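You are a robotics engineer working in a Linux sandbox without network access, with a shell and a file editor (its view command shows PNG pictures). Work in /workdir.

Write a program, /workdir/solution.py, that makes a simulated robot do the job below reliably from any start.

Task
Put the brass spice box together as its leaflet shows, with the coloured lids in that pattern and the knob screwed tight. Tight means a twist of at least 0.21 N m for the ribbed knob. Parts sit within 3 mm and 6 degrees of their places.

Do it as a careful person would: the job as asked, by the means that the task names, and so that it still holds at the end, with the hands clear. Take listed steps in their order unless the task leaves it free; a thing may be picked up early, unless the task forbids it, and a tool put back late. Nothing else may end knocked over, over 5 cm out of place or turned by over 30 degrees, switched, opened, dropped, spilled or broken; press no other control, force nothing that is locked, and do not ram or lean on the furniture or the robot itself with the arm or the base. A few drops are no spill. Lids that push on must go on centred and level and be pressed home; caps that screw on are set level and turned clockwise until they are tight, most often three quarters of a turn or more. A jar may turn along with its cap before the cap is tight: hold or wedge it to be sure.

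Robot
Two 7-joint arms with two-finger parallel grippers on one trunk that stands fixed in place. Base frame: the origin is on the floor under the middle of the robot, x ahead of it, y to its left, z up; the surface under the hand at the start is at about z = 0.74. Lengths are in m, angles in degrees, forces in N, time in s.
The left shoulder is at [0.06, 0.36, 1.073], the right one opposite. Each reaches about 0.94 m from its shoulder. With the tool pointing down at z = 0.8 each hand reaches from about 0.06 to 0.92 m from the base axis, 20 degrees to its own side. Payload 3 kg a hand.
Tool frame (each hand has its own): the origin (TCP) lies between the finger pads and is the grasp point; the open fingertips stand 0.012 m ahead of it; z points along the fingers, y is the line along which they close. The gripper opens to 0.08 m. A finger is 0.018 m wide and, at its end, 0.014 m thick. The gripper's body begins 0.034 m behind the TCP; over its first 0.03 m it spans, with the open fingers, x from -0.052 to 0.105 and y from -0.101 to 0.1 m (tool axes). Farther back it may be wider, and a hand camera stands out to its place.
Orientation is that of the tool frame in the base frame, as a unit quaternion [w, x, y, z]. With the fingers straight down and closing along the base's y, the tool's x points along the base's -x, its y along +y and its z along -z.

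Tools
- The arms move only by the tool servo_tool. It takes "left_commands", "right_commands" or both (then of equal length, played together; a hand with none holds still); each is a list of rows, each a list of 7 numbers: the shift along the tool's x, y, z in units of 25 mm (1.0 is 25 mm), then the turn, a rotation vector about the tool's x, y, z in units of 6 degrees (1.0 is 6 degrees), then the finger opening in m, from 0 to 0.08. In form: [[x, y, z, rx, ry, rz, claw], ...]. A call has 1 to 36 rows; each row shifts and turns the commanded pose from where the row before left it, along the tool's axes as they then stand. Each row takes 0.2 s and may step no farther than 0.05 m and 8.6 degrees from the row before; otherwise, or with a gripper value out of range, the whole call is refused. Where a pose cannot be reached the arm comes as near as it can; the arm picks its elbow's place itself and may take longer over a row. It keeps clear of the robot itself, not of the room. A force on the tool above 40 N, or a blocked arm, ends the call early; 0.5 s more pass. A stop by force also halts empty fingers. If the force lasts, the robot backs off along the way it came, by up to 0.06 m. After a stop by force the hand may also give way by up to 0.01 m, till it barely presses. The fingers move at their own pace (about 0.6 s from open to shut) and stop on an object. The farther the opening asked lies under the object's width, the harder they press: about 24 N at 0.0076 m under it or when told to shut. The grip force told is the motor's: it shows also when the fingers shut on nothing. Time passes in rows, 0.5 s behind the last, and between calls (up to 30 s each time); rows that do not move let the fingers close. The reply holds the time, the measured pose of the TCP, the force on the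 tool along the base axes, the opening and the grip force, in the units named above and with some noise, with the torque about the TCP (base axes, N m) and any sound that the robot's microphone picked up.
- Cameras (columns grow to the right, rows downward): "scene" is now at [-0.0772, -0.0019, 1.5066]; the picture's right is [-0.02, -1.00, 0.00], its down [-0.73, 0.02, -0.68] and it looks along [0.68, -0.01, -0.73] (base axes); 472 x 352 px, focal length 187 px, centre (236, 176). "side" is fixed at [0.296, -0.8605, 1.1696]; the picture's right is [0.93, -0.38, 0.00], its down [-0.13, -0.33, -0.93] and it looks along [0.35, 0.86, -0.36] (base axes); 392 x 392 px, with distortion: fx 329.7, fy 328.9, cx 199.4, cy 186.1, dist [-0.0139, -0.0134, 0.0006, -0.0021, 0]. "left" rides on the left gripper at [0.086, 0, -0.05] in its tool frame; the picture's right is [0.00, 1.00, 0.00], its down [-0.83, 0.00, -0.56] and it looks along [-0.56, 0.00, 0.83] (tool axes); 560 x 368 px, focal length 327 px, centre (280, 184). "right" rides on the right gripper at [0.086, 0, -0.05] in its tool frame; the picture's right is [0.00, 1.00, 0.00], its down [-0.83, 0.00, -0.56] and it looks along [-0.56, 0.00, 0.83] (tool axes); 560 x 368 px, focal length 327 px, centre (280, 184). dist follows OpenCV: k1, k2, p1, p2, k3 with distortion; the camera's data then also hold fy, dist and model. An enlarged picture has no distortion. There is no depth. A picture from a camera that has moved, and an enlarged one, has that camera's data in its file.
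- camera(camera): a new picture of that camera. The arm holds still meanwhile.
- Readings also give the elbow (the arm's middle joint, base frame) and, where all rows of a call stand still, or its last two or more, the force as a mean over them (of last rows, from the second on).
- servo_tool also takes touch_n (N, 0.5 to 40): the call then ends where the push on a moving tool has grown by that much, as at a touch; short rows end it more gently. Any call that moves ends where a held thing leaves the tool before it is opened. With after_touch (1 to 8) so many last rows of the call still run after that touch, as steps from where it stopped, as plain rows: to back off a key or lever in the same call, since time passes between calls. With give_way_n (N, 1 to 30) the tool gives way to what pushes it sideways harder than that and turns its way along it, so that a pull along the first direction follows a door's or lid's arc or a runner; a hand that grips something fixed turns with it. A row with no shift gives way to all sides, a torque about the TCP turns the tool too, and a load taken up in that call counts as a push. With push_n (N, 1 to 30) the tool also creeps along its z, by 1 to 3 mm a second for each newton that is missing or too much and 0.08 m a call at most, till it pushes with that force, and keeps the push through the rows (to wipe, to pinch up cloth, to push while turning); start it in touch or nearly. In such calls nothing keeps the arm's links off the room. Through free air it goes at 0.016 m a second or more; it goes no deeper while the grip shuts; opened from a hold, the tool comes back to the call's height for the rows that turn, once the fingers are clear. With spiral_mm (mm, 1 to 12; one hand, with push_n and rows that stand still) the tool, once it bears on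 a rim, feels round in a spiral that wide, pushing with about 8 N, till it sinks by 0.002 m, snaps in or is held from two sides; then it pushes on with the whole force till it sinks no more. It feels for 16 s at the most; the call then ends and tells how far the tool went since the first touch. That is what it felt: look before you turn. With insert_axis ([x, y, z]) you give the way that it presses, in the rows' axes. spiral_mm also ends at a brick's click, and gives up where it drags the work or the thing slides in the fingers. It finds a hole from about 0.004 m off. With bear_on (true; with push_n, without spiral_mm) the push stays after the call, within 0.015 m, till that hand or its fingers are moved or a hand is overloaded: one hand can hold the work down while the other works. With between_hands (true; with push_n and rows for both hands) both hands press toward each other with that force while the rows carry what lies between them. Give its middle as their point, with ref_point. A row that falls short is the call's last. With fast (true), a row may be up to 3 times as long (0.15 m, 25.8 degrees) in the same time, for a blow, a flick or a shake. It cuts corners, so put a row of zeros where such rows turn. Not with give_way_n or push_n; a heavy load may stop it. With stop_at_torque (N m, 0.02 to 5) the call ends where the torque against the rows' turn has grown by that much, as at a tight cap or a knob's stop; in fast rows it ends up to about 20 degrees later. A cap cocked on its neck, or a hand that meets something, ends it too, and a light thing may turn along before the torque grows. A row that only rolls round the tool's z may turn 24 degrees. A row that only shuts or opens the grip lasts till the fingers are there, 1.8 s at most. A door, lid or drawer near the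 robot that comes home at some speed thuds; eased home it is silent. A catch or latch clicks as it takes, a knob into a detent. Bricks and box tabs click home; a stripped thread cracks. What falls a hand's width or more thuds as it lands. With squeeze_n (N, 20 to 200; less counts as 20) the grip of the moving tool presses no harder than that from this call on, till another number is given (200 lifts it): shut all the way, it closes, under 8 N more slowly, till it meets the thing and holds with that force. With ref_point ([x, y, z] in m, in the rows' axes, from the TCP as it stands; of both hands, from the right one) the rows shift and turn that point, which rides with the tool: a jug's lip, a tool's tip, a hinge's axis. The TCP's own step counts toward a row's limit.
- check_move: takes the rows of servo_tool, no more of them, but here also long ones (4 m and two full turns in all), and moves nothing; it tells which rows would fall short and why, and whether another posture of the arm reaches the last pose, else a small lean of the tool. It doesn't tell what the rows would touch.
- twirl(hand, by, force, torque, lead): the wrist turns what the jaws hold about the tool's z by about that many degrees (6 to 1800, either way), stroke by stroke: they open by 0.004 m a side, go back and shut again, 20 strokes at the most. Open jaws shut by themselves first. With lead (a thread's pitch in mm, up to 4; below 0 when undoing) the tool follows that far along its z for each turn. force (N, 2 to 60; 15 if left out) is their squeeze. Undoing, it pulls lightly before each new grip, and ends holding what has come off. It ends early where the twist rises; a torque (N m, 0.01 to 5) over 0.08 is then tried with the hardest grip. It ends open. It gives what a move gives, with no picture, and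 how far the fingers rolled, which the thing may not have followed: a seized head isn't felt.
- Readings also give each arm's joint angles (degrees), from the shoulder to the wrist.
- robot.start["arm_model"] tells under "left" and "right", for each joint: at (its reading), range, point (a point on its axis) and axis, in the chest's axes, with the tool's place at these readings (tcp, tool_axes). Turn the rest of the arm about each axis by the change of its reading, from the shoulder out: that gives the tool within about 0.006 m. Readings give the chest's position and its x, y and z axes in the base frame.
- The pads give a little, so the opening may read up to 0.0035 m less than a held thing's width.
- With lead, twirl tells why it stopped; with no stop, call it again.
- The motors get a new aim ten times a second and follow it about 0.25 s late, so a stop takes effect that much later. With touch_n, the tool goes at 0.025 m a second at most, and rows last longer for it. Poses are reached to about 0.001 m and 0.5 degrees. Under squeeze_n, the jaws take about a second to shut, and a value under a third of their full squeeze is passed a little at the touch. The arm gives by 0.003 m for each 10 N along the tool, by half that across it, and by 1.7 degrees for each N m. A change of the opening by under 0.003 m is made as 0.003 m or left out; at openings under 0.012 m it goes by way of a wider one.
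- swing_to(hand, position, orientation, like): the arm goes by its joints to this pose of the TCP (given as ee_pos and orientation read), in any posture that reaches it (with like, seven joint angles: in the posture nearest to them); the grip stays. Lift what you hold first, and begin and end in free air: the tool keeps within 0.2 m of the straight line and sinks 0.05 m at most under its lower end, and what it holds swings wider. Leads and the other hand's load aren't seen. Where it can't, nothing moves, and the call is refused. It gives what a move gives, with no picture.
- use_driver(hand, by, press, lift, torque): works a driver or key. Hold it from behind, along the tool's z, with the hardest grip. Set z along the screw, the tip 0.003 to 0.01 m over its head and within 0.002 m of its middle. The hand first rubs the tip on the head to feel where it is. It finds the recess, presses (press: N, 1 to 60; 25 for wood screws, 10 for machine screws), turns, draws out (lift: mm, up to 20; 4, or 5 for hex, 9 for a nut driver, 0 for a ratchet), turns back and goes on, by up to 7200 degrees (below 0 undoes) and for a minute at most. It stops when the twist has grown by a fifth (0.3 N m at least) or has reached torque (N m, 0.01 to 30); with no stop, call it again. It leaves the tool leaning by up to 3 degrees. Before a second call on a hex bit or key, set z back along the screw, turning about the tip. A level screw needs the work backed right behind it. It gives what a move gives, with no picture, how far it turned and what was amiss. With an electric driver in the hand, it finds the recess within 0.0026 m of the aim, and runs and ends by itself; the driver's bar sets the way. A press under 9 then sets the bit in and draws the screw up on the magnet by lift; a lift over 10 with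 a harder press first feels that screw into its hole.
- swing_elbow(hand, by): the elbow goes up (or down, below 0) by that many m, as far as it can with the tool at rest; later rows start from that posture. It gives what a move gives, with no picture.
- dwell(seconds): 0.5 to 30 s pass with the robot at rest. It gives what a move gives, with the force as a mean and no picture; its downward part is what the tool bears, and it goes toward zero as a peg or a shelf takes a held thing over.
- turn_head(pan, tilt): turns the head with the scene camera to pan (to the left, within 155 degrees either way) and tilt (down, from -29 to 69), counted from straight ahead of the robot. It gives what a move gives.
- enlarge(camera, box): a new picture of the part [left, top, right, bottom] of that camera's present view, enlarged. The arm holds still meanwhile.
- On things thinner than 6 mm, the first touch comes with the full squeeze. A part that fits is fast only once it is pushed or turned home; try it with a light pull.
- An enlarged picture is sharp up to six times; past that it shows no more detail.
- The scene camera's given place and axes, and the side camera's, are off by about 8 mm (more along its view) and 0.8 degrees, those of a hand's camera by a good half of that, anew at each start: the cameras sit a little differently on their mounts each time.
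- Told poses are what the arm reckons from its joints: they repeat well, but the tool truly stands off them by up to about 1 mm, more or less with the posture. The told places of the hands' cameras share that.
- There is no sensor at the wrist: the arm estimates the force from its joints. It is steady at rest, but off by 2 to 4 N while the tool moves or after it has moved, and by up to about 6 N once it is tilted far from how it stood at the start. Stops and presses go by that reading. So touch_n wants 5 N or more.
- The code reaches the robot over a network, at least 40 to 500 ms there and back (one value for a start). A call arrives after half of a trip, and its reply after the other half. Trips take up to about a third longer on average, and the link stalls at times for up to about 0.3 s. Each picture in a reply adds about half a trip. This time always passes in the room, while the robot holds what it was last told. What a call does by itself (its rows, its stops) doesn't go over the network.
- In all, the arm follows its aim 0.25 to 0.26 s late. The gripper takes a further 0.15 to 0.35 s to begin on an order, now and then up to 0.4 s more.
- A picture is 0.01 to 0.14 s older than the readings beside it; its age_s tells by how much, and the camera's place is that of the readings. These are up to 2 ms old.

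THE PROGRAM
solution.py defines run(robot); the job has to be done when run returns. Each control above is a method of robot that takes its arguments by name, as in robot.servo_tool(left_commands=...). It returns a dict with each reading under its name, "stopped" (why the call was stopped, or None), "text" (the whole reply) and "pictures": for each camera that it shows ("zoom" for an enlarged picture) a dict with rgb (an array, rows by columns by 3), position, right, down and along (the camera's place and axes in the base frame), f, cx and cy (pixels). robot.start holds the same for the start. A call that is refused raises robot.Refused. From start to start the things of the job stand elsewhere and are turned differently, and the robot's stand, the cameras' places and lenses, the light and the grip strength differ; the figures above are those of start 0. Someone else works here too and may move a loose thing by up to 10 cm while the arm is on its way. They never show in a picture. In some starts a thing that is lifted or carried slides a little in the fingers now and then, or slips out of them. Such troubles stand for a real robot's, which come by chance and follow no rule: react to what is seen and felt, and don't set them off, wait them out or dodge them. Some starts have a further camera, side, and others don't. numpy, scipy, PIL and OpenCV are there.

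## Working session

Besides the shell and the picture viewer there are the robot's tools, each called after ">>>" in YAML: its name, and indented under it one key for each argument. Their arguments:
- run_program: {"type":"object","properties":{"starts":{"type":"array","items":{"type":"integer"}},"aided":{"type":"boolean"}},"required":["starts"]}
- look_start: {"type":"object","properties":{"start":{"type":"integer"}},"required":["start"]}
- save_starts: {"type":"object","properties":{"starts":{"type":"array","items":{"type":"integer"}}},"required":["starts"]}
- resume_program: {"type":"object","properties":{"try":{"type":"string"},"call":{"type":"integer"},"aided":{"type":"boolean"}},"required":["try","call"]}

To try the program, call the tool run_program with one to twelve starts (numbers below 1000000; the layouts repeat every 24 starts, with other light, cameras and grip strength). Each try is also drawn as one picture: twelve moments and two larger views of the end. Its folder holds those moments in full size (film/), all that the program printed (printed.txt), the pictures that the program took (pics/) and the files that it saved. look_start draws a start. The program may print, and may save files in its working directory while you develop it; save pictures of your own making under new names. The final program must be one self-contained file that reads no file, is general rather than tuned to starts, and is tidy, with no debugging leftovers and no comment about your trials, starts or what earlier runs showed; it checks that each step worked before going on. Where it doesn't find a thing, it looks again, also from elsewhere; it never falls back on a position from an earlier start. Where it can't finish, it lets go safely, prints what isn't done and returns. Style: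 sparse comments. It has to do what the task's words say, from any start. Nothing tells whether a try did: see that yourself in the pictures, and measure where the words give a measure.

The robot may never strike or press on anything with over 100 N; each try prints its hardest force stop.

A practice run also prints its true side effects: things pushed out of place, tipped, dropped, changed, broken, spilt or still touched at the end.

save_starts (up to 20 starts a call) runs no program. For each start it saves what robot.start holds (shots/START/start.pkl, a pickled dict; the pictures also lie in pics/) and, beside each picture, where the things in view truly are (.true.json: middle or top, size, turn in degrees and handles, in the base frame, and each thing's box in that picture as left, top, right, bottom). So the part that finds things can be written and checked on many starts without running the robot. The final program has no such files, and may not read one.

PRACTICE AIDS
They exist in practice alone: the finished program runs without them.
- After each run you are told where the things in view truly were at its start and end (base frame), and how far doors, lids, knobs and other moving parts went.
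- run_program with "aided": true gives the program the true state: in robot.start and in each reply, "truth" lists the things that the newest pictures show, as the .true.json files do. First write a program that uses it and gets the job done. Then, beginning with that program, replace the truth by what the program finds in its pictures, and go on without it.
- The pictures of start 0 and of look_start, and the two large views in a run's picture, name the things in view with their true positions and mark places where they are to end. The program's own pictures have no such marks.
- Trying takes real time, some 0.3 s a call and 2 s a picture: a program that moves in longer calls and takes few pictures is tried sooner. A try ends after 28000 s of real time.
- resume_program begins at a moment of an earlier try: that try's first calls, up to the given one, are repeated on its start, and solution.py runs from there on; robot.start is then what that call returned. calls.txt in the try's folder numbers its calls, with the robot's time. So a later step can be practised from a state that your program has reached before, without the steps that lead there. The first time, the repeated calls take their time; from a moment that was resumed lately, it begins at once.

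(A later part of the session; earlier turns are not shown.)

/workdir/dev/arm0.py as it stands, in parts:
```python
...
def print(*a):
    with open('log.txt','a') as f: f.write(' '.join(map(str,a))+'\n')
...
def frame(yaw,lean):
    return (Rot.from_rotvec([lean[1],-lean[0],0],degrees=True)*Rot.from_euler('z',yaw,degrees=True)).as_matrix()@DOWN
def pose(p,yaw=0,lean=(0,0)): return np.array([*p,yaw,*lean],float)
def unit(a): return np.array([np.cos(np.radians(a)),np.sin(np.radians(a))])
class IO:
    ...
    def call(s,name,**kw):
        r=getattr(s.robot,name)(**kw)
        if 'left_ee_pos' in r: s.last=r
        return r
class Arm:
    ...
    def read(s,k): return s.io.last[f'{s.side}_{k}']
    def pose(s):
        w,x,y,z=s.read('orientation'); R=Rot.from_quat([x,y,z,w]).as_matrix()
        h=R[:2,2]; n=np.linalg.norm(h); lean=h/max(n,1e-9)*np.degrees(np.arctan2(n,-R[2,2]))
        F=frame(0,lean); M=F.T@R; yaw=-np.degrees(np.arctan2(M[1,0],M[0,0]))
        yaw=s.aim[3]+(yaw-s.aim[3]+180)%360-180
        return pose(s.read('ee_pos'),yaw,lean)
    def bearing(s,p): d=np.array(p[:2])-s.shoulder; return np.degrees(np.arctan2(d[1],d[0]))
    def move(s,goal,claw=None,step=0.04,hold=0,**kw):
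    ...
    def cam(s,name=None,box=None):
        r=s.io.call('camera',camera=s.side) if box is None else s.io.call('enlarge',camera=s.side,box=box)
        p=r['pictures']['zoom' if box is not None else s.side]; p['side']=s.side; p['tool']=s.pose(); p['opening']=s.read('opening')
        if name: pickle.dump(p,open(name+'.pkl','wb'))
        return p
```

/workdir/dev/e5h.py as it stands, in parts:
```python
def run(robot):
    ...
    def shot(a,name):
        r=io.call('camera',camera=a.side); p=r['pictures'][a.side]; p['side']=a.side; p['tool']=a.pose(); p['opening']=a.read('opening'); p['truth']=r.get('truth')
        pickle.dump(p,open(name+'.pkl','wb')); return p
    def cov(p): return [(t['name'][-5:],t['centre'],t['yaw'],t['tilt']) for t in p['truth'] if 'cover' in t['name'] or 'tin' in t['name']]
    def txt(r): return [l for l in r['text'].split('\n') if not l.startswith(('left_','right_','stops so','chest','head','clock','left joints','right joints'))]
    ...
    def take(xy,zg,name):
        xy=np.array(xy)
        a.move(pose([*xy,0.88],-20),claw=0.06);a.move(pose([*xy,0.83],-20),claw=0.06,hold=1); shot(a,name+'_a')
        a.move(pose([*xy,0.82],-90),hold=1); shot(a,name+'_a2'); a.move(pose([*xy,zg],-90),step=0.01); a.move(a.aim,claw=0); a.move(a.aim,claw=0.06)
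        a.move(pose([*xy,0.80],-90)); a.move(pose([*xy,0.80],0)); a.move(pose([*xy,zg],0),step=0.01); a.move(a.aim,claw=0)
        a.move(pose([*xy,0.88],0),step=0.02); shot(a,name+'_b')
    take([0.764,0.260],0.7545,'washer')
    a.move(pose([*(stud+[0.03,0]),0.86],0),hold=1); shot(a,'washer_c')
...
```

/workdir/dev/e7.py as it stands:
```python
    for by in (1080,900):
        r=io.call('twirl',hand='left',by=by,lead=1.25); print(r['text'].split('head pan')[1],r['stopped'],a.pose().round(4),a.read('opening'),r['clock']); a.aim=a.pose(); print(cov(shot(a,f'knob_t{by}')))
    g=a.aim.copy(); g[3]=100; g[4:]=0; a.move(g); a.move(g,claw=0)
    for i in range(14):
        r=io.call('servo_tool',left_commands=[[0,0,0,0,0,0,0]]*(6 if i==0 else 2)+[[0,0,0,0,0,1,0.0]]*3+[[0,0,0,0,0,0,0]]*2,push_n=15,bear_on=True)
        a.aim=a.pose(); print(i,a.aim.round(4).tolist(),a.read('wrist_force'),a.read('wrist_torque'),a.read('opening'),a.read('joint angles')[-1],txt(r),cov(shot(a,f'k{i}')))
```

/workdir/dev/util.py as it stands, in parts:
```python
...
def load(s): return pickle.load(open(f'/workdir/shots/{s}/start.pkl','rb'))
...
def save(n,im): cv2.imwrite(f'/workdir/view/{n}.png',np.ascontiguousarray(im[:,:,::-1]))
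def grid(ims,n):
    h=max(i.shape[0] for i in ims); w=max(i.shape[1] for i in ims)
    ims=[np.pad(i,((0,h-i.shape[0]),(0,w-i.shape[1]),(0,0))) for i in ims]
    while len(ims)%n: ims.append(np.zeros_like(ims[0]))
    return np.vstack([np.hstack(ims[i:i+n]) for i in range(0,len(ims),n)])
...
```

View /workdir/view/a.png

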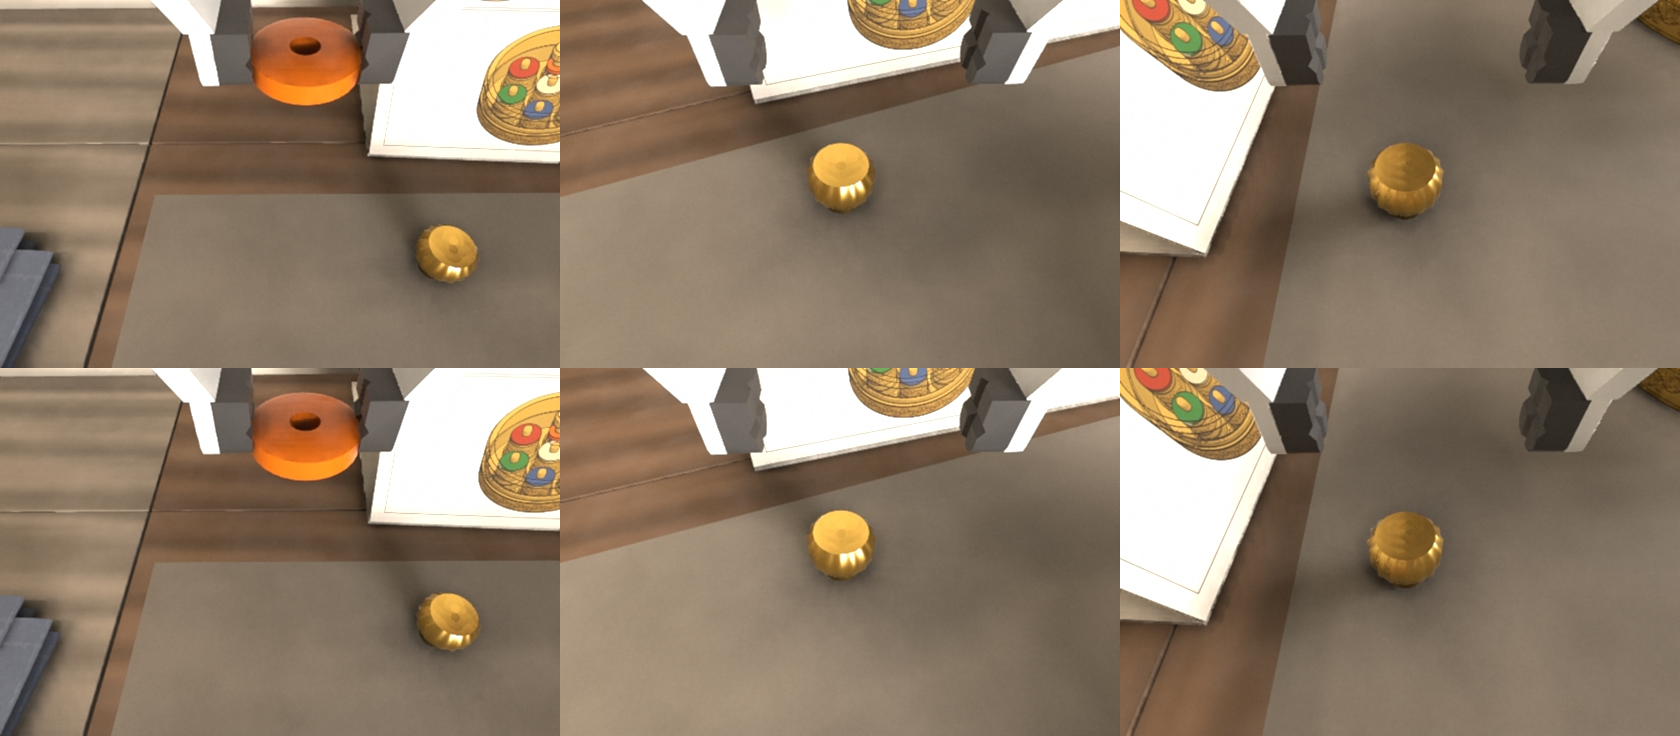

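```bash
cd /workdir/dev; cat > /tmp/v.py <<'E'
import sys; sys.path.insert(0,'/workdir/dev')
from util import *
def q(s,n): return pickle.load(open(f'/workdir/runs/0{s:02d}_start0/{n}.pkl','rb'))
save('a',grid([q(9,'knob_b')['rgb'][::-1,::-1],q(11,'knob_b')['rgb'][::-1,::-1],q(11,'knob_c')['rgb'][::-1,::-1]],3))
E
python /tmp/v.py; ls ../runs/011_start0/film; cat ../runs/011_start0/printed.txt | head
```

```text
00_336s.png
01_354s.png
02_354s.png
03_373s.png
04_373s.png
05_394s.png
06_394s.png
07_416s.png
08_416s.png
09_440s.png
10_440s.png
11_442s.png
```

View /workdir/view/a.png

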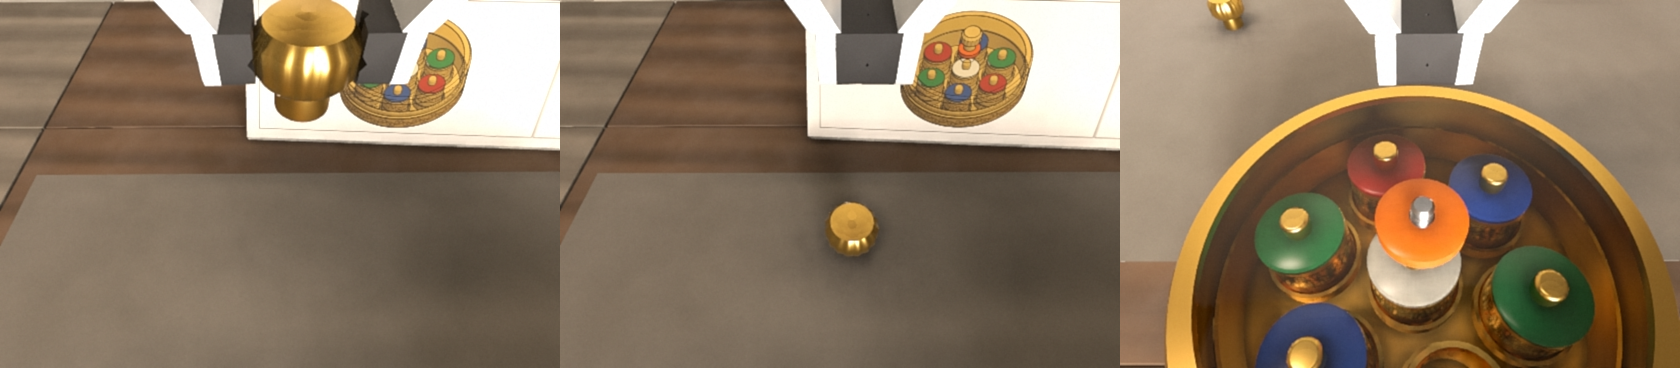

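View /workdir/runs/011_start0/film.png

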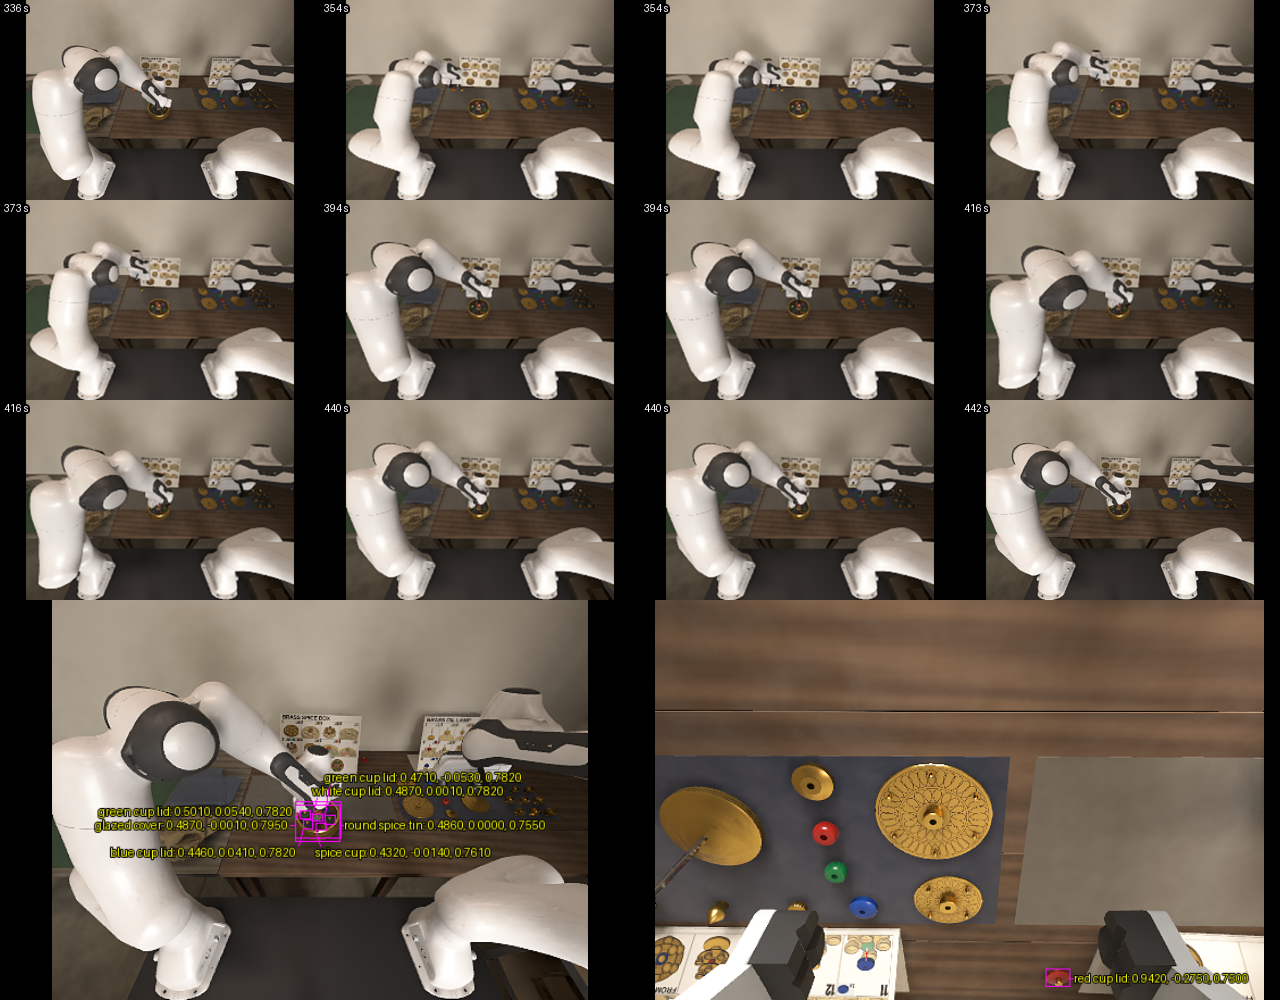

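```bash
cd /workdir/dev && python - <<'E'
s=open('e5h.py').read()
s=s.replace("shot(a,name+'_b')","shot(a,name+'_b')\n        if a.read('opening')<0.01: take(xy,zg,name)")
open('e5h.py','w').write(s)
E
cat arm0.py e5h.py e7.py > ../solution.py
```

```text
(no output)
```

>>> resume_program:
  try: "008_start0"
  call: 261
  aided: true

```text
start 0: the program ran to its end; ended at 548 s after 79 calls; force stops 0; side effects: spice knob is still touched; picture: runs/012_start0/film.png
truly, at the start (base frame, m): round spice tin middle [0.485, -0.001, 0.755], turned 14.0 degrees; spice cup middle [0.741, 0.031, 0.757], turned -170.0 degrees; spice cup middle [0.546, -0.264, 0.757], turned 83.0 degrees; spice cup middle [0.611, -0.266, 0.757], turned 71.0 degrees; spice cup middle [0.602, -0.175, 0.757], turned 74.0 degrees; spice cup middle [0.637, -0.343, 0.757], turned 154.0 degrees; spice cup middle [0.376, -0.217, 0.757], turned 130.0 degrees; spice cup middle [0.815, -0.278, 0.757], turned 46.0 degrees; white cup lid middle [0.653, 0.027, 0.75], turned 79.0 degrees; red cup lid middle [0.396, -0.301, 0.75], turned -120.0 degrees; green cup lid middle [0.759, -0.072, 0.75], turned 61.0 degrees; blue cup lid middle [0.717, -0.259, 0.75], turned 178.0 degrees; red cup lid middle [0.942, -0.275, 0.75], turned -29.0 degrees; green cup lid middle [0.765, -0.349, 0.75], turned -14.0 degrees; blue cup lid middle [0.676, -0.058, 0.75], turned -164.0 degrees; glazed cover middle [0.598, 0.251, 0.773], turned -89.0 degrees
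truly, at the end (base frame, m): round spice tin middle [0.486, 0.0, 0.755], turned 14.0 degrees; spice cup middle [0.525, -0.04, 0.761], turned -21.0 degrees; spice cup middle [0.54, 0.014, 0.761], turned 102.0 degrees; spice cup middle [0.5, 0.054, 0.761], turned -179.0 degrees; spice cup middle [0.446, 0.04, 0.761], turned 134.0 degrees; spice cup middle [0.432, -0.014, 0.761], turned 73.0 degrees; spice cup middle [0.486, 0.0, 0.761], turned 164.0 degrees; spice cup middle [0.47, -0.054, 0.761], turned 104.0 degrees; white cup lid middle [0.486, 0.001, 0.782], turned 79.0 degrees; red cup lid middle [0.54, 0.014, 0.782], turned -120.0 degrees; green cup lid middle [0.5, 0.054, 0.782], turned 60.0 degrees; blue cup lid middle [0.446, 0.041, 0.782], turned 179.0 degrees; red cup lid middle [0.942, -0.275, 0.75], turned -29.0 degrees; green cup lid middle [0.471, -0.053, 0.782], turned -14.0 degrees; blue cup lid middle [0.525, -0.04, 0.782], turned -167.0 degrees; glazed cover middle [0.485, 0.001, 0.795], turned -108.0 degrees
```

```bash
cd /workdir/runs && grep -c 'held thing' 012_start0/log.txt; tail -28 012_start0/log.txt | cut -c1-260
```

```text
0
move left [0.485, -0.001, 0.84, 0.0, 0.0, 0.0] err [ 0.4  0.2 11.1] [0.   0.11 0.23] F [0.1, -1.1, -0.7] -0.17 op 0.0289 23.5 stopped in row 6 (left hand): the force on the tool changed by as much as was asked; the commanded pose now lies on the row's line, as
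   !! ["left joints allow a turn about the tool's z of: [290.0, -120.0]", "stopped in row 6 (left hand): the force on the tool changed by as much as was asked; the commanded pose now lies on the row's line, as far along as the tool got"]
, tilt: [-1.2, 46.9]
fingers rolled: 1080.0
strokes: 7 None [ 4.845000e-01 -8.000000e-04  8.479000e-01  1.796562e+02  4.597000e-01
  4.570000e-01] 0.0448 462.1
[('e tin', [0.485, 0.0, 0.755], 15.0, 0), ('cover', [0.485, 0.0, 0.795], -99.0, 0)]
, tilt: [-1.2, 46.9]
fingers rolled: 900.0
strokes: 7 None [ 4.839000e-01 -1.000000e-04  8.449000e-01  1.790833e+02  1.037600e+00
  7.938000e-01] 0.0448 524.9
[('e tin', [0.485, 0.0, 0.755], 15.0, 0), ('cover', [0.484, 0.0, 0.795], -108.0, 0)]
move left [0.4839, -0.0001, 0.8449, 100.0, 0.0, 0.0] err [0.1 0.  0. ] [-0.18  0.06  0.25] F [3.1, -3.3, 2.1] -0.09 op 0.0289 23.9 None t 527.8 [-12.6, 36.6, 52.7, 122.9, -45.0, 42.6, -189.8]
move left [0.4839, -0.0001, 0.8449, 100.0, 0.0, 0.0] err [0.1 0.  0. ] [-0.18  0.06  0.25] F [3.0, -3.6, 2.2] -0.12 op 0.0289 23.8 None t 528.7 [-12.6, 36.6, 52.7, 122.9, -45.0, 42.6, -189.8]
0 [0.4842, -0.0005, 0.8436, 81.8115, 0.1732, 0.15] [-1.9, 0.4, 11.3] [0.13, 0.21, -0.06] 0.0289 -205.9 [] [('e tin', [0.485, 0.0, 0.755], 14.0, 0), ('cover', [0.484, 0.0, 0.795], -108.0, 0)]
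1 [0.4845, -0.0005, 0.841, 65.1883, 0.0617, -0.0965] [-0.6, -4.8, 11.4] [0.24, 0.17, -0.08] 0.0289 -210.1 ['left hand out of reach, approached as far as the arm can: row 5 (row 5: joint 7 at its end (1 is at the shoulder); short by 0.0 m and 1.0 degrees)'] [('
2 [0.4843, -0.0001, 0.8406, 65.1883, 0.0617, -0.0965] [-2.3, 0.0, 14.3] [0.25, 0.23, -0.13] 0.0285 -208.9 ['left hand out of reach, approached as far as the arm can: row 3 (row 3: joint 7 at its end (1 is at the shoulder); short by 0.0 m and 6.0 degrees)'] [('
3 [0.4844, -0.0001, 0.8406, 65.1883, -0.0348, -0.1582] [-4.2, -1.7, 13.8] [0.31, 0.22, 0.0] 0.0285 -208.8 ['left hand out of reach, approached as far as the arm can: row 1 (row 1: joint 7 at its end (1 is at the shoulder); short by 0.0 m and 0.0 degrees)'] [('
4 [0.4844, -0.0001, 0.8406, 65.1883, -0.0348, -0.1582] [-4.1, -1.7, 13.9] [0.3, 0.22, 0.0] 0.0285 -208.8 ['left hand out of reach, approached as far as the arm can: row 1 (row 1: joint 7 at its end (1 is at the shoulder); short by 0.0 m and 0.0 degrees)'] [('e
5 [0.4844, -0.0001, 0.8406, 65.1883, -0.0348, -0.1582] [-4.1, -1.9, 13.8] [0.32, 0.2, 0.0] 0.0285 -208.9 ['left hand out of reach, approached as far as the arm can: row 1 (row 1: joint 7 at its end (1 is at the shoulder); short by 0.0 m and 0.0 degrees)'] [('e
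6 [0.4844, -0.0001, 0.8405, 65.1883, -0.0348, -0.1582] [-3.9, -1.8, 13.7] [0.31, 0.22, 0.0] 0.0285 -208.9 ['left hand out of reach, approached as far as the arm can: row 1 (row 1: joint 7 at its end (1 is at the shoulder); short by 0.0 m and 0.0 degrees)'] [('
7 [0.4844, -0.0001, 0.8405, 65.1883, -0.0348, -0.1582] [-3.8, -1.7, 14.0] [0.3, 0.23, 0.0] 0.0285 -208.9 ['left hand out of reach, approached as far as the arm can: row 1 (row 1: joint 7 at its end (1 is at the shoulder); short by 0.0 m and 0.0 degrees)'] [('e
8 [0.4844, -0.0001, 0.8405, 65.1883, -0.0348, -0.1582] [-3.8, -1.9, 13.9] [0.31, 0.22, 0.0] 0.0285 -208.9 ['left hand out of reach, approached as far as the arm can: row 1 (row 1: joint 7 at its end (1 is at the shoulder); short by 0.0 m and 0.0 degrees)'] [('
9 [0.4845, -0.0001, 0.8405, 65.1883, -0.0348, -0.1582] [-3.7, -2.0, 13.8] [0.31, 0.23, 0.0] 0.0285 -208.9 ['left hand out of reach, approached as far as the arm can: row 1 (row 1: joint 7 at its end (1 is at the shoulder); short by 0.0 m and 0.0 degrees)'] [('
10 [0.4845, -0.0001, 0.8405, 65.1883, -0.0348, -0.1582] [-3.6, -1.8, 13.9] [0.29, 0.22, -0.01] 0.0285 -208.9 ['left hand out of reach, approached as far as the arm can: row 1 (row 1: joint 7 at its end (1 is at the shoulder); short by 0.0 m and 0.0 degrees)'] 
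11 [0.4845, -0.0001, 0.8405, 65.1883, -0.0348, -0.1582] [-3.8, -2.0, 13.8] [0.31, 0.21, -0.01] 0.0285 -208.9 ['left hand out of reach, approached as far as the arm can: row 1 (row 1: joint 7 at its end (1 is at the shoulder); short by 0.0 m and 0.0 degrees)'] 
12 [0.4845, -0.0001, 0.8405, 65.1883, -0.0348, -0.1582] [-3.5, -1.9, 13.9] [0.3, 0.22, -0.01] 0.0285 -208.9 ['left hand out of reach, approached as far as the arm can: row 1 (row 1: joint 7 at its end (1 is at the shoulder); short by 0.0 m and 0.0 degrees)'] [
13 [0.4845, -0.0001, 0.8405, 65.1883, -0.0348, -0.1582] [-3.7, -1.8, 13.7] [0.28, 0.21, -0.01] 0.0285 -208.9 ['left hand out of reach, approached as far as the arm can: row 1 (row 1: joint 7 at its end (1 is at the shoulder); short by 0.0 m and 0.0 degrees)'] 
```

```bash
cd /workdir/dev; cat > /tmp/v.py <<'E'
import sys; sys.path.insert(0,'/workdir/dev')
from util import *
def q(s,n): return pickle.load(open(f'/workdir/runs/0{s:02d}_start0/{n}.pkl','rb'))
save('a',grid([cv2.resize(q(12,n)['rgb'][::-1,::-1][:190,170:390].copy(),None,fx=1.6,fy=1.6,interpolation=cv2.INTER_CUBIC) for n in ('knob_e','knob_t1080','knob_t900','k0','k1','k2','k5','k13')],4))
E
python /tmp/v.py
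```

```text
(no output)
```

View /workdir/view/a.png

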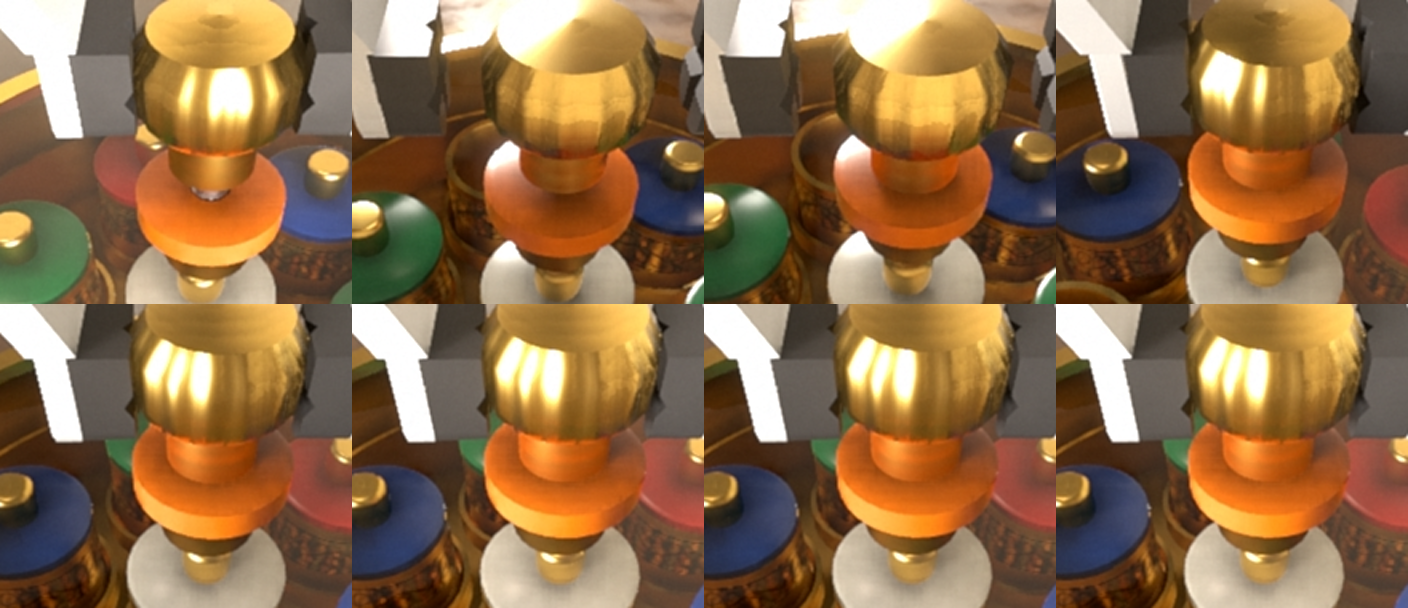

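```bash
cd /workdir/dev && cat > e6.py <<'E'
    d=unit(-90); tilt=78; lean=-d*tilt; yaw=-90
    tip=np.array([*(stud+0.086*d),0.801+0.009]); z=frame(yaw,lean)[:,2]
    R.move(pose([0.48,-0.3,0.95],-60),claw=0.0)
    g=pose(tip-0.012*z+[0,-0.03,0.03],yaw,lean); R.move(g); shot(R,'r0')
    g=pose(tip-0.012*z+[0,0,0.012],yaw,lean); R.move(g)
    r=io.call('camera',camera='scene'); pickle.dump(r['pictures']['scene'],open('scene.pkl','wb'))
    g=g.copy(); g[2]-=0.03; R.move(g,step=0.004,touch_n=8); shot(R,'r1')
    Rm=frame(R.aim[3],R.aim[4:]); ax=Rm.T@[0,0,-1]
    r=io.call('servo_tool',right_commands=[[0,0,0,0,0,0,0.0]]*8,push_n=12,insert_axis=[float(v) for v in ax],bear_on=True); print(txt(r),R.pose().round(4),R.read('wrist_force'),R.read('elbow'))
    for i,by in enumerate((1080,900,500,300)):
        r=io.call('twirl',hand='left',by=by,lead=1.25,torque=0.3); print(r['text'].split('head pan')[1].replace('\n',' | '),r['stopped'],a.pose().round(4).tolist(),a.read('joint angles'),a.read('wrist_torque'),r['clock'],R.read('wrist_force')); a.aim=a.pose(); print(cov(shot(a,f'knob_t{i}'))); shot(R,f'r{i+2}')
E
cat arm0.py e5h.py e6.py > ../solution.py
```

```text
(no output)
```

>>> resume_program:
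  try: "008_start0"
  call: 261
  aided: true

```text
start 0: the program ran to its end; ended at 595 s after 65 calls; force stops 0; side effects: spice cover is still touched; picture: runs/013_start0/film.png
truly, at the start (base frame, m): round spice tin middle [0.485, -0.001, 0.755], turned 14.0 degrees; spice cup middle [0.741, 0.031, 0.757], turned -170.0 degrees; spice cup middle [0.546, -0.264, 0.757], turned 83.0 degrees; spice cup middle [0.611, -0.266, 0.757], turned 71.0 degrees; spice cup middle [0.602, -0.175, 0.757], turned 74.0 degrees; spice cup middle [0.637, -0.343, 0.757], turned 154.0 degrees; spice cup middle [0.376, -0.217, 0.757], turned 130.0 degrees; spice cup middle [0.815, -0.278, 0.757], turned 46.0 degrees; white cup lid middle [0.653, 0.027, 0.75], turned 79.0 degrees; red cup lid middle [0.396, -0.301, 0.75], turned -120.0 degrees; green cup lid middle [0.759, -0.072, 0.75], turned 61.0 degrees; blue cup lid middle [0.717, -0.259, 0.75], turned 178.0 degrees; red cup lid middle [0.942, -0.275, 0.75], turned -29.0 degrees; green cup lid middle [0.765, -0.349, 0.75], turned -14.0 degrees; blue cup lid middle [0.676, -0.058, 0.75], turned -164.0 degrees; glazed cover middle [0.598, 0.251, 0.773], turned -89.0 degrees
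truly, at the end (base frame, m): round spice tin middle [0.485, 0.0, 0.755], turned 14.0 degrees; spice cup middle [0.525, -0.04, 0.761], turned -21.0 degrees; spice cup middle [0.54, 0.014, 0.761], turned 102.0 degrees; spice cup middle [0.5, 0.054, 0.761], turned -179.0 degrees; spice cup middle [0.445, 0.04, 0.761], turned 134.0 degrees; spice cup middle [0.431, -0.014, 0.761], turned 73.0 degrees; spice cup middle [0.485, 0.0, 0.761], turned 164.0 degrees; spice cup middle [0.47, -0.054, 0.761], turned 104.0 degrees; white cup lid middle [0.486, 0.001, 0.782], turned 79.0 degrees; red cup lid middle [0.54, 0.015, 0.782], turned -120.0 degrees; green cup lid middle [0.5, 0.055, 0.782], turned 60.0 degrees; blue cup lid middle [0.445, 0.041, 0.782], turned 179.0 degrees; red cup lid middle [0.942, -0.275, 0.75], turned -29.0 degrees; green cup lid middle [0.47, -0.053, 0.782], turned -14.0 degrees; blue cup lid middle [0.525, -0.04, 0.782], turned -167.0 degrees; glazed cover middle [0.485, 0.0, 0.795], turned -96.0 degrees
```

```bash
cd /workdir/runs && grep -c 'held thing' 013_start0/log.txt; tail -17 013_start0/log.txt | cut -c1-460
```

```text
0
move left [0.485, -0.001, 0.858, 0.0, 0.0, 0.0] err [ 0.  -0.1  0.5] [-0.11  0.    0.  ] F [-0.5, -1.1, 0.1] -0.17 op 0.0289 23.7 None t 397.7 [45.8, 20.7, -5.4, 125.7, 3.4, 33.7, 37.9]
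move left [0.485, -0.001, 0.84, 0.0, 0.0, 0.0] err [-0.2  0.  11. ] [-0.11  0.    0.11] F [0.6, -1.6, 1.9] -0.15 op 0.0289 22.8 stopped in row 6 (left hand): the force on the tool changed by as much as was asked; the commanded pose now lies on the row's line, as far along as the tool got t 399.7 [45.8, 21.7, -5.2, 125.7, 3.5, 32.9, 37.9]
   !! ["left joints allow a turn about the tool's z of: [290.0, -120.0]", "stopped in row 6 (left hand): the force on the tool changed by as much as was asked; the commanded pose now lies on the row's line, as far along as the tool got"]
move right [0.48, -0.3, 0.95, -60.0, 0.0, 0.0] err [-0.2  0.8 -0.4] [-0.16  0.    0.  ] F [0.0, -1.6, 2.4] -0.06 op 0.0 17.2 None t 402.5 [22.0, -10.3, -14.1, 150.1, -3.8, 40.0, 71.2]
move right [0.485, -0.1287, 0.8425, -90.0, -0.0, 78.0] err [ 0.5 -0.3  0. ] [-0.21  0.41  0.12] F [0.4, 2.9, 4.1] -0.3 op 0.0 17.0 None t 405.4 [22.8, 28.5, -16.0, 136.9, 97.2, 83.4, 16.5]
move right [0.485, -0.0987, 0.8245, -90.0, -0.0, 78.0] err [-0.3  0.2 -0.1] [0.   0.09 0.12] F [-0.9, 4.6, 4.3] -0.44 op 0.0 16.7 None t 406.8 [24.1, 31.8, -13.2, 134.7, 101.0, 81.9, 15.5]
move right [0.485, -0.0987, 0.7945, -90.0, -0.0, 78.0] err [ 0.4  0.5 17.3] [0.   0.   0.18] F [-0.2, 5.1, 5.9] -0.33 op 0.0 17.1 stopped in row 6 (right hand): the force on the tool changed by as much as was asked; the commanded pose now lies on the row's line, as far along as the tool got t 409.0 [23.6, 34.0, -12.6, 133.5, 101.5, 82.2, 14.5]
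   !! ["right joints allow a turn about the tool's z of: [100.0, -220.0]", "stopped in row 6 (right hand): the force on the tool changed by as much as was asked; the commanded pose now lies on the row's line, as far along as the tool got"]
[] [  0.4856  -0.098    0.8117 -89.8955   0.1917  78.2939] [0.2, 5.8, 11.2] [0.291, -0.279, 1.2901]
, tilt: [-1.2, 46.9] | fingers rolled: 1080.0 | strokes: 7 None [0.4839, -0.0008, 0.8475, 179.5416, -0.3415, 0.5743] [2.3, 28.0, 37.3, 124.2, -28.7, 37.1, -120.4] [0.03, 0.46, -0.08] 475.5 [0.3, 5.2, 12.4]
[('e tin', [0.485, 0.0, 0.755], 15.0, 0), ('cover', [0.484, 0.0, 0.795], -90.0, 0)]
, tilt: [-1.2, 46.9] | fingers rolled: 900.0 | strokes: 7 None [0.4834, -0.0009, 0.8462, 179.0833, -0.3318, 1.4923] [0.4, 29.2, 39.6, 123.5, -31.6, 38.9, -118.7] [0.08, 0.27, -0.29] 538.9 [-0.3, 2.9, 12.6]
[('e tin', [0.485, 0.0, 0.755], 15.0, 0), ('cover', [0.484, 0.0, 0.795], -90.0, 0)]
, tilt: [-1.2, 46.9] | fingers rolled: 196.0 | strokes: 4 | stopped: the twist at the wrist rose to the torque asked for the twist at the wrist rose to the torque asked for [0.4838, -0.001, 0.846, 221.3266, -0.7539, 1.6743] [7.3, 26.9, 32.6, 123.6, -25.1, 37.6, -80.9] [0.04, 0.35, -0.21] 565.4 [-0.2, 3.1, 12.4]
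[('e tin', [0.485, 0.0, 0.755], 15.0, 0), ('cover', [0.485, 0.001, 0.795], -93.0, 0)]
, tilt: [-1.2, 46.9] | fingers rolled: 112.0 | strokes: 4 | stopped: the twist at the wrist rose to the torque asked for the twist at the wrist rose to the torque asked for [0.4843, -0.0002, 0.848, 218.4286, -0.4149, 1.1906] [6.6, 26.6, 33.2, 124.0, -25.3, 37.1, -83.6] [0.23, 0.03, -0.08] 594.0 [0.3, 3.0, 12.0]
[('e tin', [0.485, 0.0, 0.755], 14.0, 0), ('cover', [0.485, 0.0, 0.795], -96.0, 0)]
```

```bash
cd /workdir/dev; cat > /tmp/v.py <<'E'
import sys; sys.path.insert(0,'/workdir/dev')
from util import *
def q(s,n): return pickle.load(open(f'/workdir/runs/0{s:02d}_start0/{n}.pkl','rb'))
save('a',grid([q(13,n)['rgb'][::-1,::-1] for n in ('r0','r1','r3','r5')]+[q(13,'scene')['rgb']],3))
E
python /tmp/v.py
```

```text
(no output)
```

View /workdir/view/a.png

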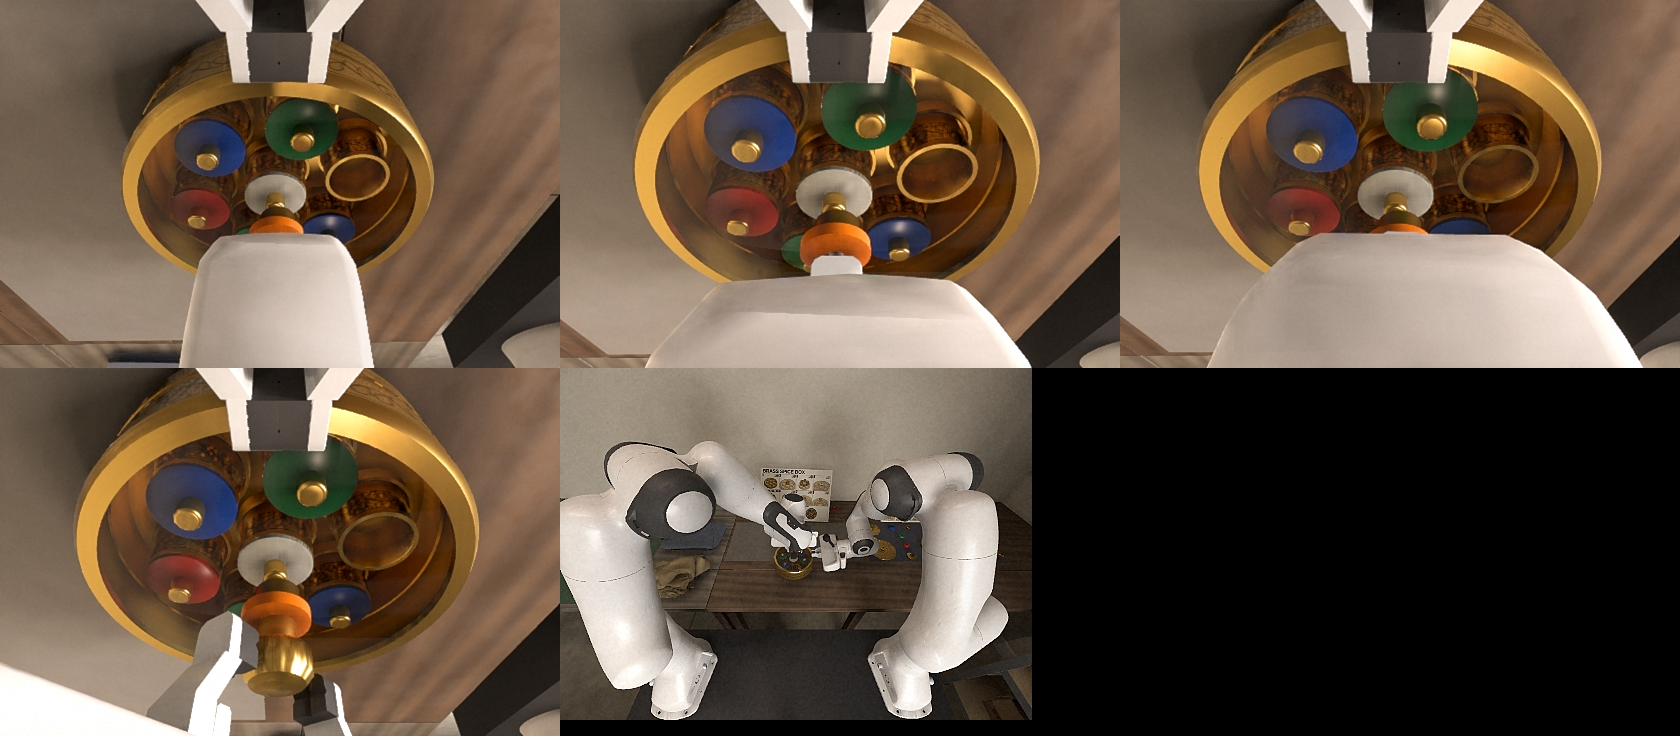

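```bash
cd /workdir/dev && python - <<'E'
s=open('e6.py').read()
s=s[:s.index("    for i,by in")]
open('e6h.py','w').write(s)
open('e7.py','w').write('''    for i,by in enumerate((1080,900)):
        r=io.call('twirl',hand='left',by=by,lead=1.25); print(r['text'].split('head pan')[1].replace('\\n',' | '),a.pose().round(4).tolist()); a.aim=a.pose()
    def unwrap():
        p=a.pose(); y=a.bearing(p)+a.read('joint angles')[-1]; p[3]=y+(p[3]-y+180)%360-180; a.aim=p
    unwrap(); z=a.aim[2]
    tz=lambda:a.read('wrist_torque')[2]
    for st in range(4):
        a.move(pose([*stud,z-0.001],40),claw=0.045); a.move(a.aim,claw=0)
        for i in range(8):
            r=io.call('servo_tool',left_commands=[[0,0,0,0,0,1,0.0]]*3); t1=tz(); F=R.read('wrist_force'); y1=a.pose()[3]; op=a.read('opening'); sx=txt(r)
            p=a.cam(f'z{st}_{i}',box=[230,240,340,345])
            r=io.call('servo_tool',left_commands=[[0,0,0,0,0,0,0.04]]); t2=tz(); F2=R.read('wrist_force'); y2=a.pose()[3]
            r=io.call('servo_tool',left_commands=[[0,0,0,0,0,0,0.0]]); t3=tz()
            print(st,i,'yaw %.2f %.2f'%(y1,y2),'tz',t1,t2,t3,'d %.2f'%(t1-t2),'Fx',F[0],F2[0],'op',op,'z',a.pose()[2],sx,cov(shot(a,'tmp'))[-1][2])
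            a.aim[3]-=18
        a.move(a.aim,claw=0.045)
''')
E
cat arm0.py e5h.py e6h.py e7.py > ../solution.py
```

```text
(no output)
```

>>> resume_program:
  try: "008_start0"
  call: 261
  aided: true

```text
start 0: the program crashed; ended at 475 s after 54 calls; force stops 0; side effects: spice cover is still touched; picture: runs/014_start0/film.png
truly, at the start (base frame, m): round spice tin middle [0.485, -0.001, 0.755], turned 14.0 degrees; spice cup middle [0.741, 0.031, 0.757], turned -170.0 degrees; spice cup middle [0.546, -0.264, 0.757], turned 83.0 degrees; spice cup middle [0.611, -0.266, 0.757], turned 71.0 degrees; spice cup middle [0.602, -0.175, 0.757], turned 74.0 degrees; spice cup middle [0.637, -0.343, 0.757], turned 154.0 degrees; spice cup middle [0.376, -0.217, 0.757], turned 130.0 degrees; spice cup middle [0.815, -0.278, 0.757], turned 46.0 degrees; white cup lid middle [0.653, 0.027, 0.75], turned 79.0 degrees; red cup lid middle [0.396, -0.301, 0.75], turned -120.0 degrees; green cup lid middle [0.759, -0.072, 0.75], turned 61.0 degrees; blue cup lid middle [0.717, -0.259, 0.75], turned 178.0 degrees; red cup lid middle [0.942, -0.275, 0.75], turned -29.0 degrees; green cup lid middle [0.765, -0.349, 0.75], turned -14.0 degrees; blue cup lid middle [0.676, -0.058, 0.75], turned -164.0 degrees; glazed cover middle [0.598, 0.251, 0.773], turned -89.0 degrees
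truly, at the end (base frame, m): round spice tin middle [0.485, 0.0, 0.755], turned 15.0 degrees; spice cup middle [0.525, -0.04, 0.761], turned -21.0 degrees; spice cup middle [0.54, 0.014, 0.761], turned 102.0 degrees; spice cup middle [0.5, 0.054, 0.761], turned -179.0 degrees; spice cup middle [0.446, 0.04, 0.761], turned 134.0 degrees; spice cup middle [0.431, -0.014, 0.761], turned 73.0 degrees; spice cup middle [0.486, 0.0, 0.761], turned 164.0 degrees; spice cup middle [0.47, -0.054, 0.761], turned 104.0 degrees; white cup lid middle [0.486, 0.001, 0.782], turned 79.0 degrees; red cup lid middle [0.54, 0.014, 0.782], turned -120.0 degrees; green cup lid middle [0.5, 0.054, 0.782], turned 60.0 degrees; blue cup lid middle [0.446, 0.041, 0.782], turned 179.0 degrees; red cup lid middle [0.942, -0.275, 0.75], turned -29.0 degrees; green cup lid middle [0.471, -0.053, 0.782], turned -14.0 degrees; blue cup lid middle [0.525, -0.04, 0.782], turned -167.0 degrees; glazed cover middle [0.484, 0.0, 0.795], turned -90.0 degrees
Traceback (most recent call last):
  File "solution.py", line 87, in run
    r=io.call('twirl',hand='left',by=by,lead=1.25); print(r['text'].split('head pan')[1].replace('\n',' | '),a.pose().round(4).tolist()); a.aim=a.pose()
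  File "solution.py", line 13, in call
    r=getattr(s.robot,name)(**kw)
Refused: the controller broke the call off; the robot may have moved
```

```bash
cd /workdir/runs && grep -c 'held thing' 014_start0/log.txt; grep -v '^move' 014_start0/log.txt | tail -35 | cut -c1-200
```

```text
0
   !! ["left joints allow a turn about the tool's z of: [290.0, -120.0]", "stopped in row 12 (left hand): the force on the tool changed by as much as was asked; the commanded pose now lies on the row'
[('e tin', [0.486, 0.0, 0.755], 15.0, 0), ('cover', [0.486, -0.001, 0.795], -90.0, 0)]
   !! ["left joints allow a turn about the tool's z of: [290.0, -120.0]", "stopped in row 6 (left hand): the force on the tool changed by as much as was asked; the commanded pose now lies on the row's
   !! ["right joints allow a turn about the tool's z of: [100.0, -220.0]", "stopped in row 6 (right hand): the force on the tool changed by as much as was asked; the commanded pose now lies on the row
[] [  0.4859  -0.0981   0.8116 -89.6866   0.1369  78.2312] [1.1, 4.6, 10.7] [0.2901, -0.2779, 1.2898]
```

```bash
cd /workdir/dev && cat > e7.py <<'E'
    tz=lambda:a.read('wrist_torque')[2]
    def rows(rs,**kw):
        r=io.call('servo_tool',left_commands=[[0,0,float(z),0,0,float(t)/6,float(c)] for z,t,c in rs],**kw); return r
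    # yaw 0 now
    dz=0.000625/0.025
    for k in range(11):
        n=3 if k==0 else 8
        r=rows([(dz if k else 0,0,0)]+[(0,22.5,0)]*n); t1=tz(); F=a.read('wrist_force'); p=a.pose()
        r2=rows([(0,0,0.04)]); t2=tz()
        print(k,p.round(4).tolist(),F,t1,t2,txt(r),a.read('joint angles'),r['clock'],cov(shot(a,f's{k}'))[-1][1:3])
        rows([(0,-22.5,0.04)]*8+[(0,0,0.04),(0,0,0)])
    for st in range(3):
        for i in range(10):
            r=rows([(0,6,0)]*3); t1=tz(); F=R.read('wrist_force'); y1=a.pose()[3]; op=a.read('opening'); sx=txt(r)
            p=a.cam(f'z{st}_{i}',box=[230,240,340,345])
            r=rows([(0,0,0.04)]); t2=tz(); F2=R.read('wrist_force'); y2=a.pose()[3]
            r=rows([(0,0,0)]); t3=tz()
            print(st,i,'yaw %.2f %.2f'%(y1,y2),'tz',t1,t2,t3,'d %.2f'%(t1-t2),'Fx',F[0],F2[0],'op',op,'z',a.pose()[2],sx,cov(shot(a,'tmp'))[-1][2])
        rows([(0,0,0.04)]+[(0,-22.5,0.04)]*8+[(0,0,0.04),(0,0,0)])
E
cat arm0.py e5h.py e6h.py e7.py > ../solution.py
```

```text
(no output)
```

>>> resume_program:
  try: "008_start0"
  call: 261
  aided: true

```text
start 0: the program ran to its end; ended at 633 s after 250 calls; force stops 0; side effects: spice cover is still touched; spice knob is still touched; picture: runs/015_start0/film.png
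truly, at the start (base frame, m): round spice tin middle [0.485, -0.001, 0.755], turned 14.0 degrees; spice cup middle [0.741, 0.031, 0.757], turned -170.0 degrees; spice cup middle [0.546, -0.264, 0.757], turned 83.0 degrees; spice cup middle [0.611, -0.266, 0.757], turned 71.0 degrees; spice cup middle [0.602, -0.175, 0.757], turned 74.0 degrees; spice cup middle [0.637, -0.343, 0.757], turned 154.0 degrees; spice cup middle [0.376, -0.217, 0.757], turned 130.0 degrees; spice cup middle [0.815, -0.278, 0.757], turned 46.0 degrees; white cup lid middle [0.653, 0.027, 0.75], turned 79.0 degrees; red cup lid middle [0.396, -0.301, 0.75], turned -120.0 degrees; green cup lid middle [0.759, -0.072, 0.75], turned 61.0 degrees; blue cup lid middle [0.717, -0.259, 0.75], turned 178.0 degrees; red cup lid middle [0.942, -0.275, 0.75], turned -29.0 degrees; green cup lid middle [0.765, -0.349, 0.75], turned -14.0 degrees; blue cup lid middle [0.676, -0.058, 0.75], turned -164.0 degrees; glazed cover middle [0.598, 0.251, 0.773], turned -89.0 degrees
truly, at the end (base frame, m): round spice tin middle [0.485, -0.001, 0.755], turned 14.0 degrees; spice cup middle [0.525, -0.04, 0.761], turned -21.0 degrees; spice cup middle [0.54, 0.014, 0.761], turned 101.0 degrees; spice cup middle [0.5, 0.054, 0.761], turned -179.0 degrees; spice cup middle [0.446, 0.04, 0.761], turned 134.0 degrees; spice cup middle [0.431, -0.014, 0.761], turned 72.0 degrees; spice cup middle [0.486, 0.0, 0.761], turned 164.0 degrees; spice cup middle [0.47, -0.054, 0.761], turned 104.0 degrees; white cup lid middle [0.486, 0.0, 0.782], turned 78.0 degrees; red cup lid middle [0.54, 0.014, 0.782], turned -120.0 degrees; green cup lid middle [0.5, 0.054, 0.782], turned 60.0 degrees; blue cup lid middle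 [0.446, 0.041, 0.782], turned 179.0 degrees; red cup lid middle [0.942, -0.275, 0.75], turned -29.0 degrees; green cup lid middle [0.47, -0.054, 0.782], turned -14.0 degrees; blue cup lid middle [0.525, -0.04, 0.782], turned -167.0 degrees; glazed cover middle [0.486, -0.001, 0.795], turned -121.0 degrees
```

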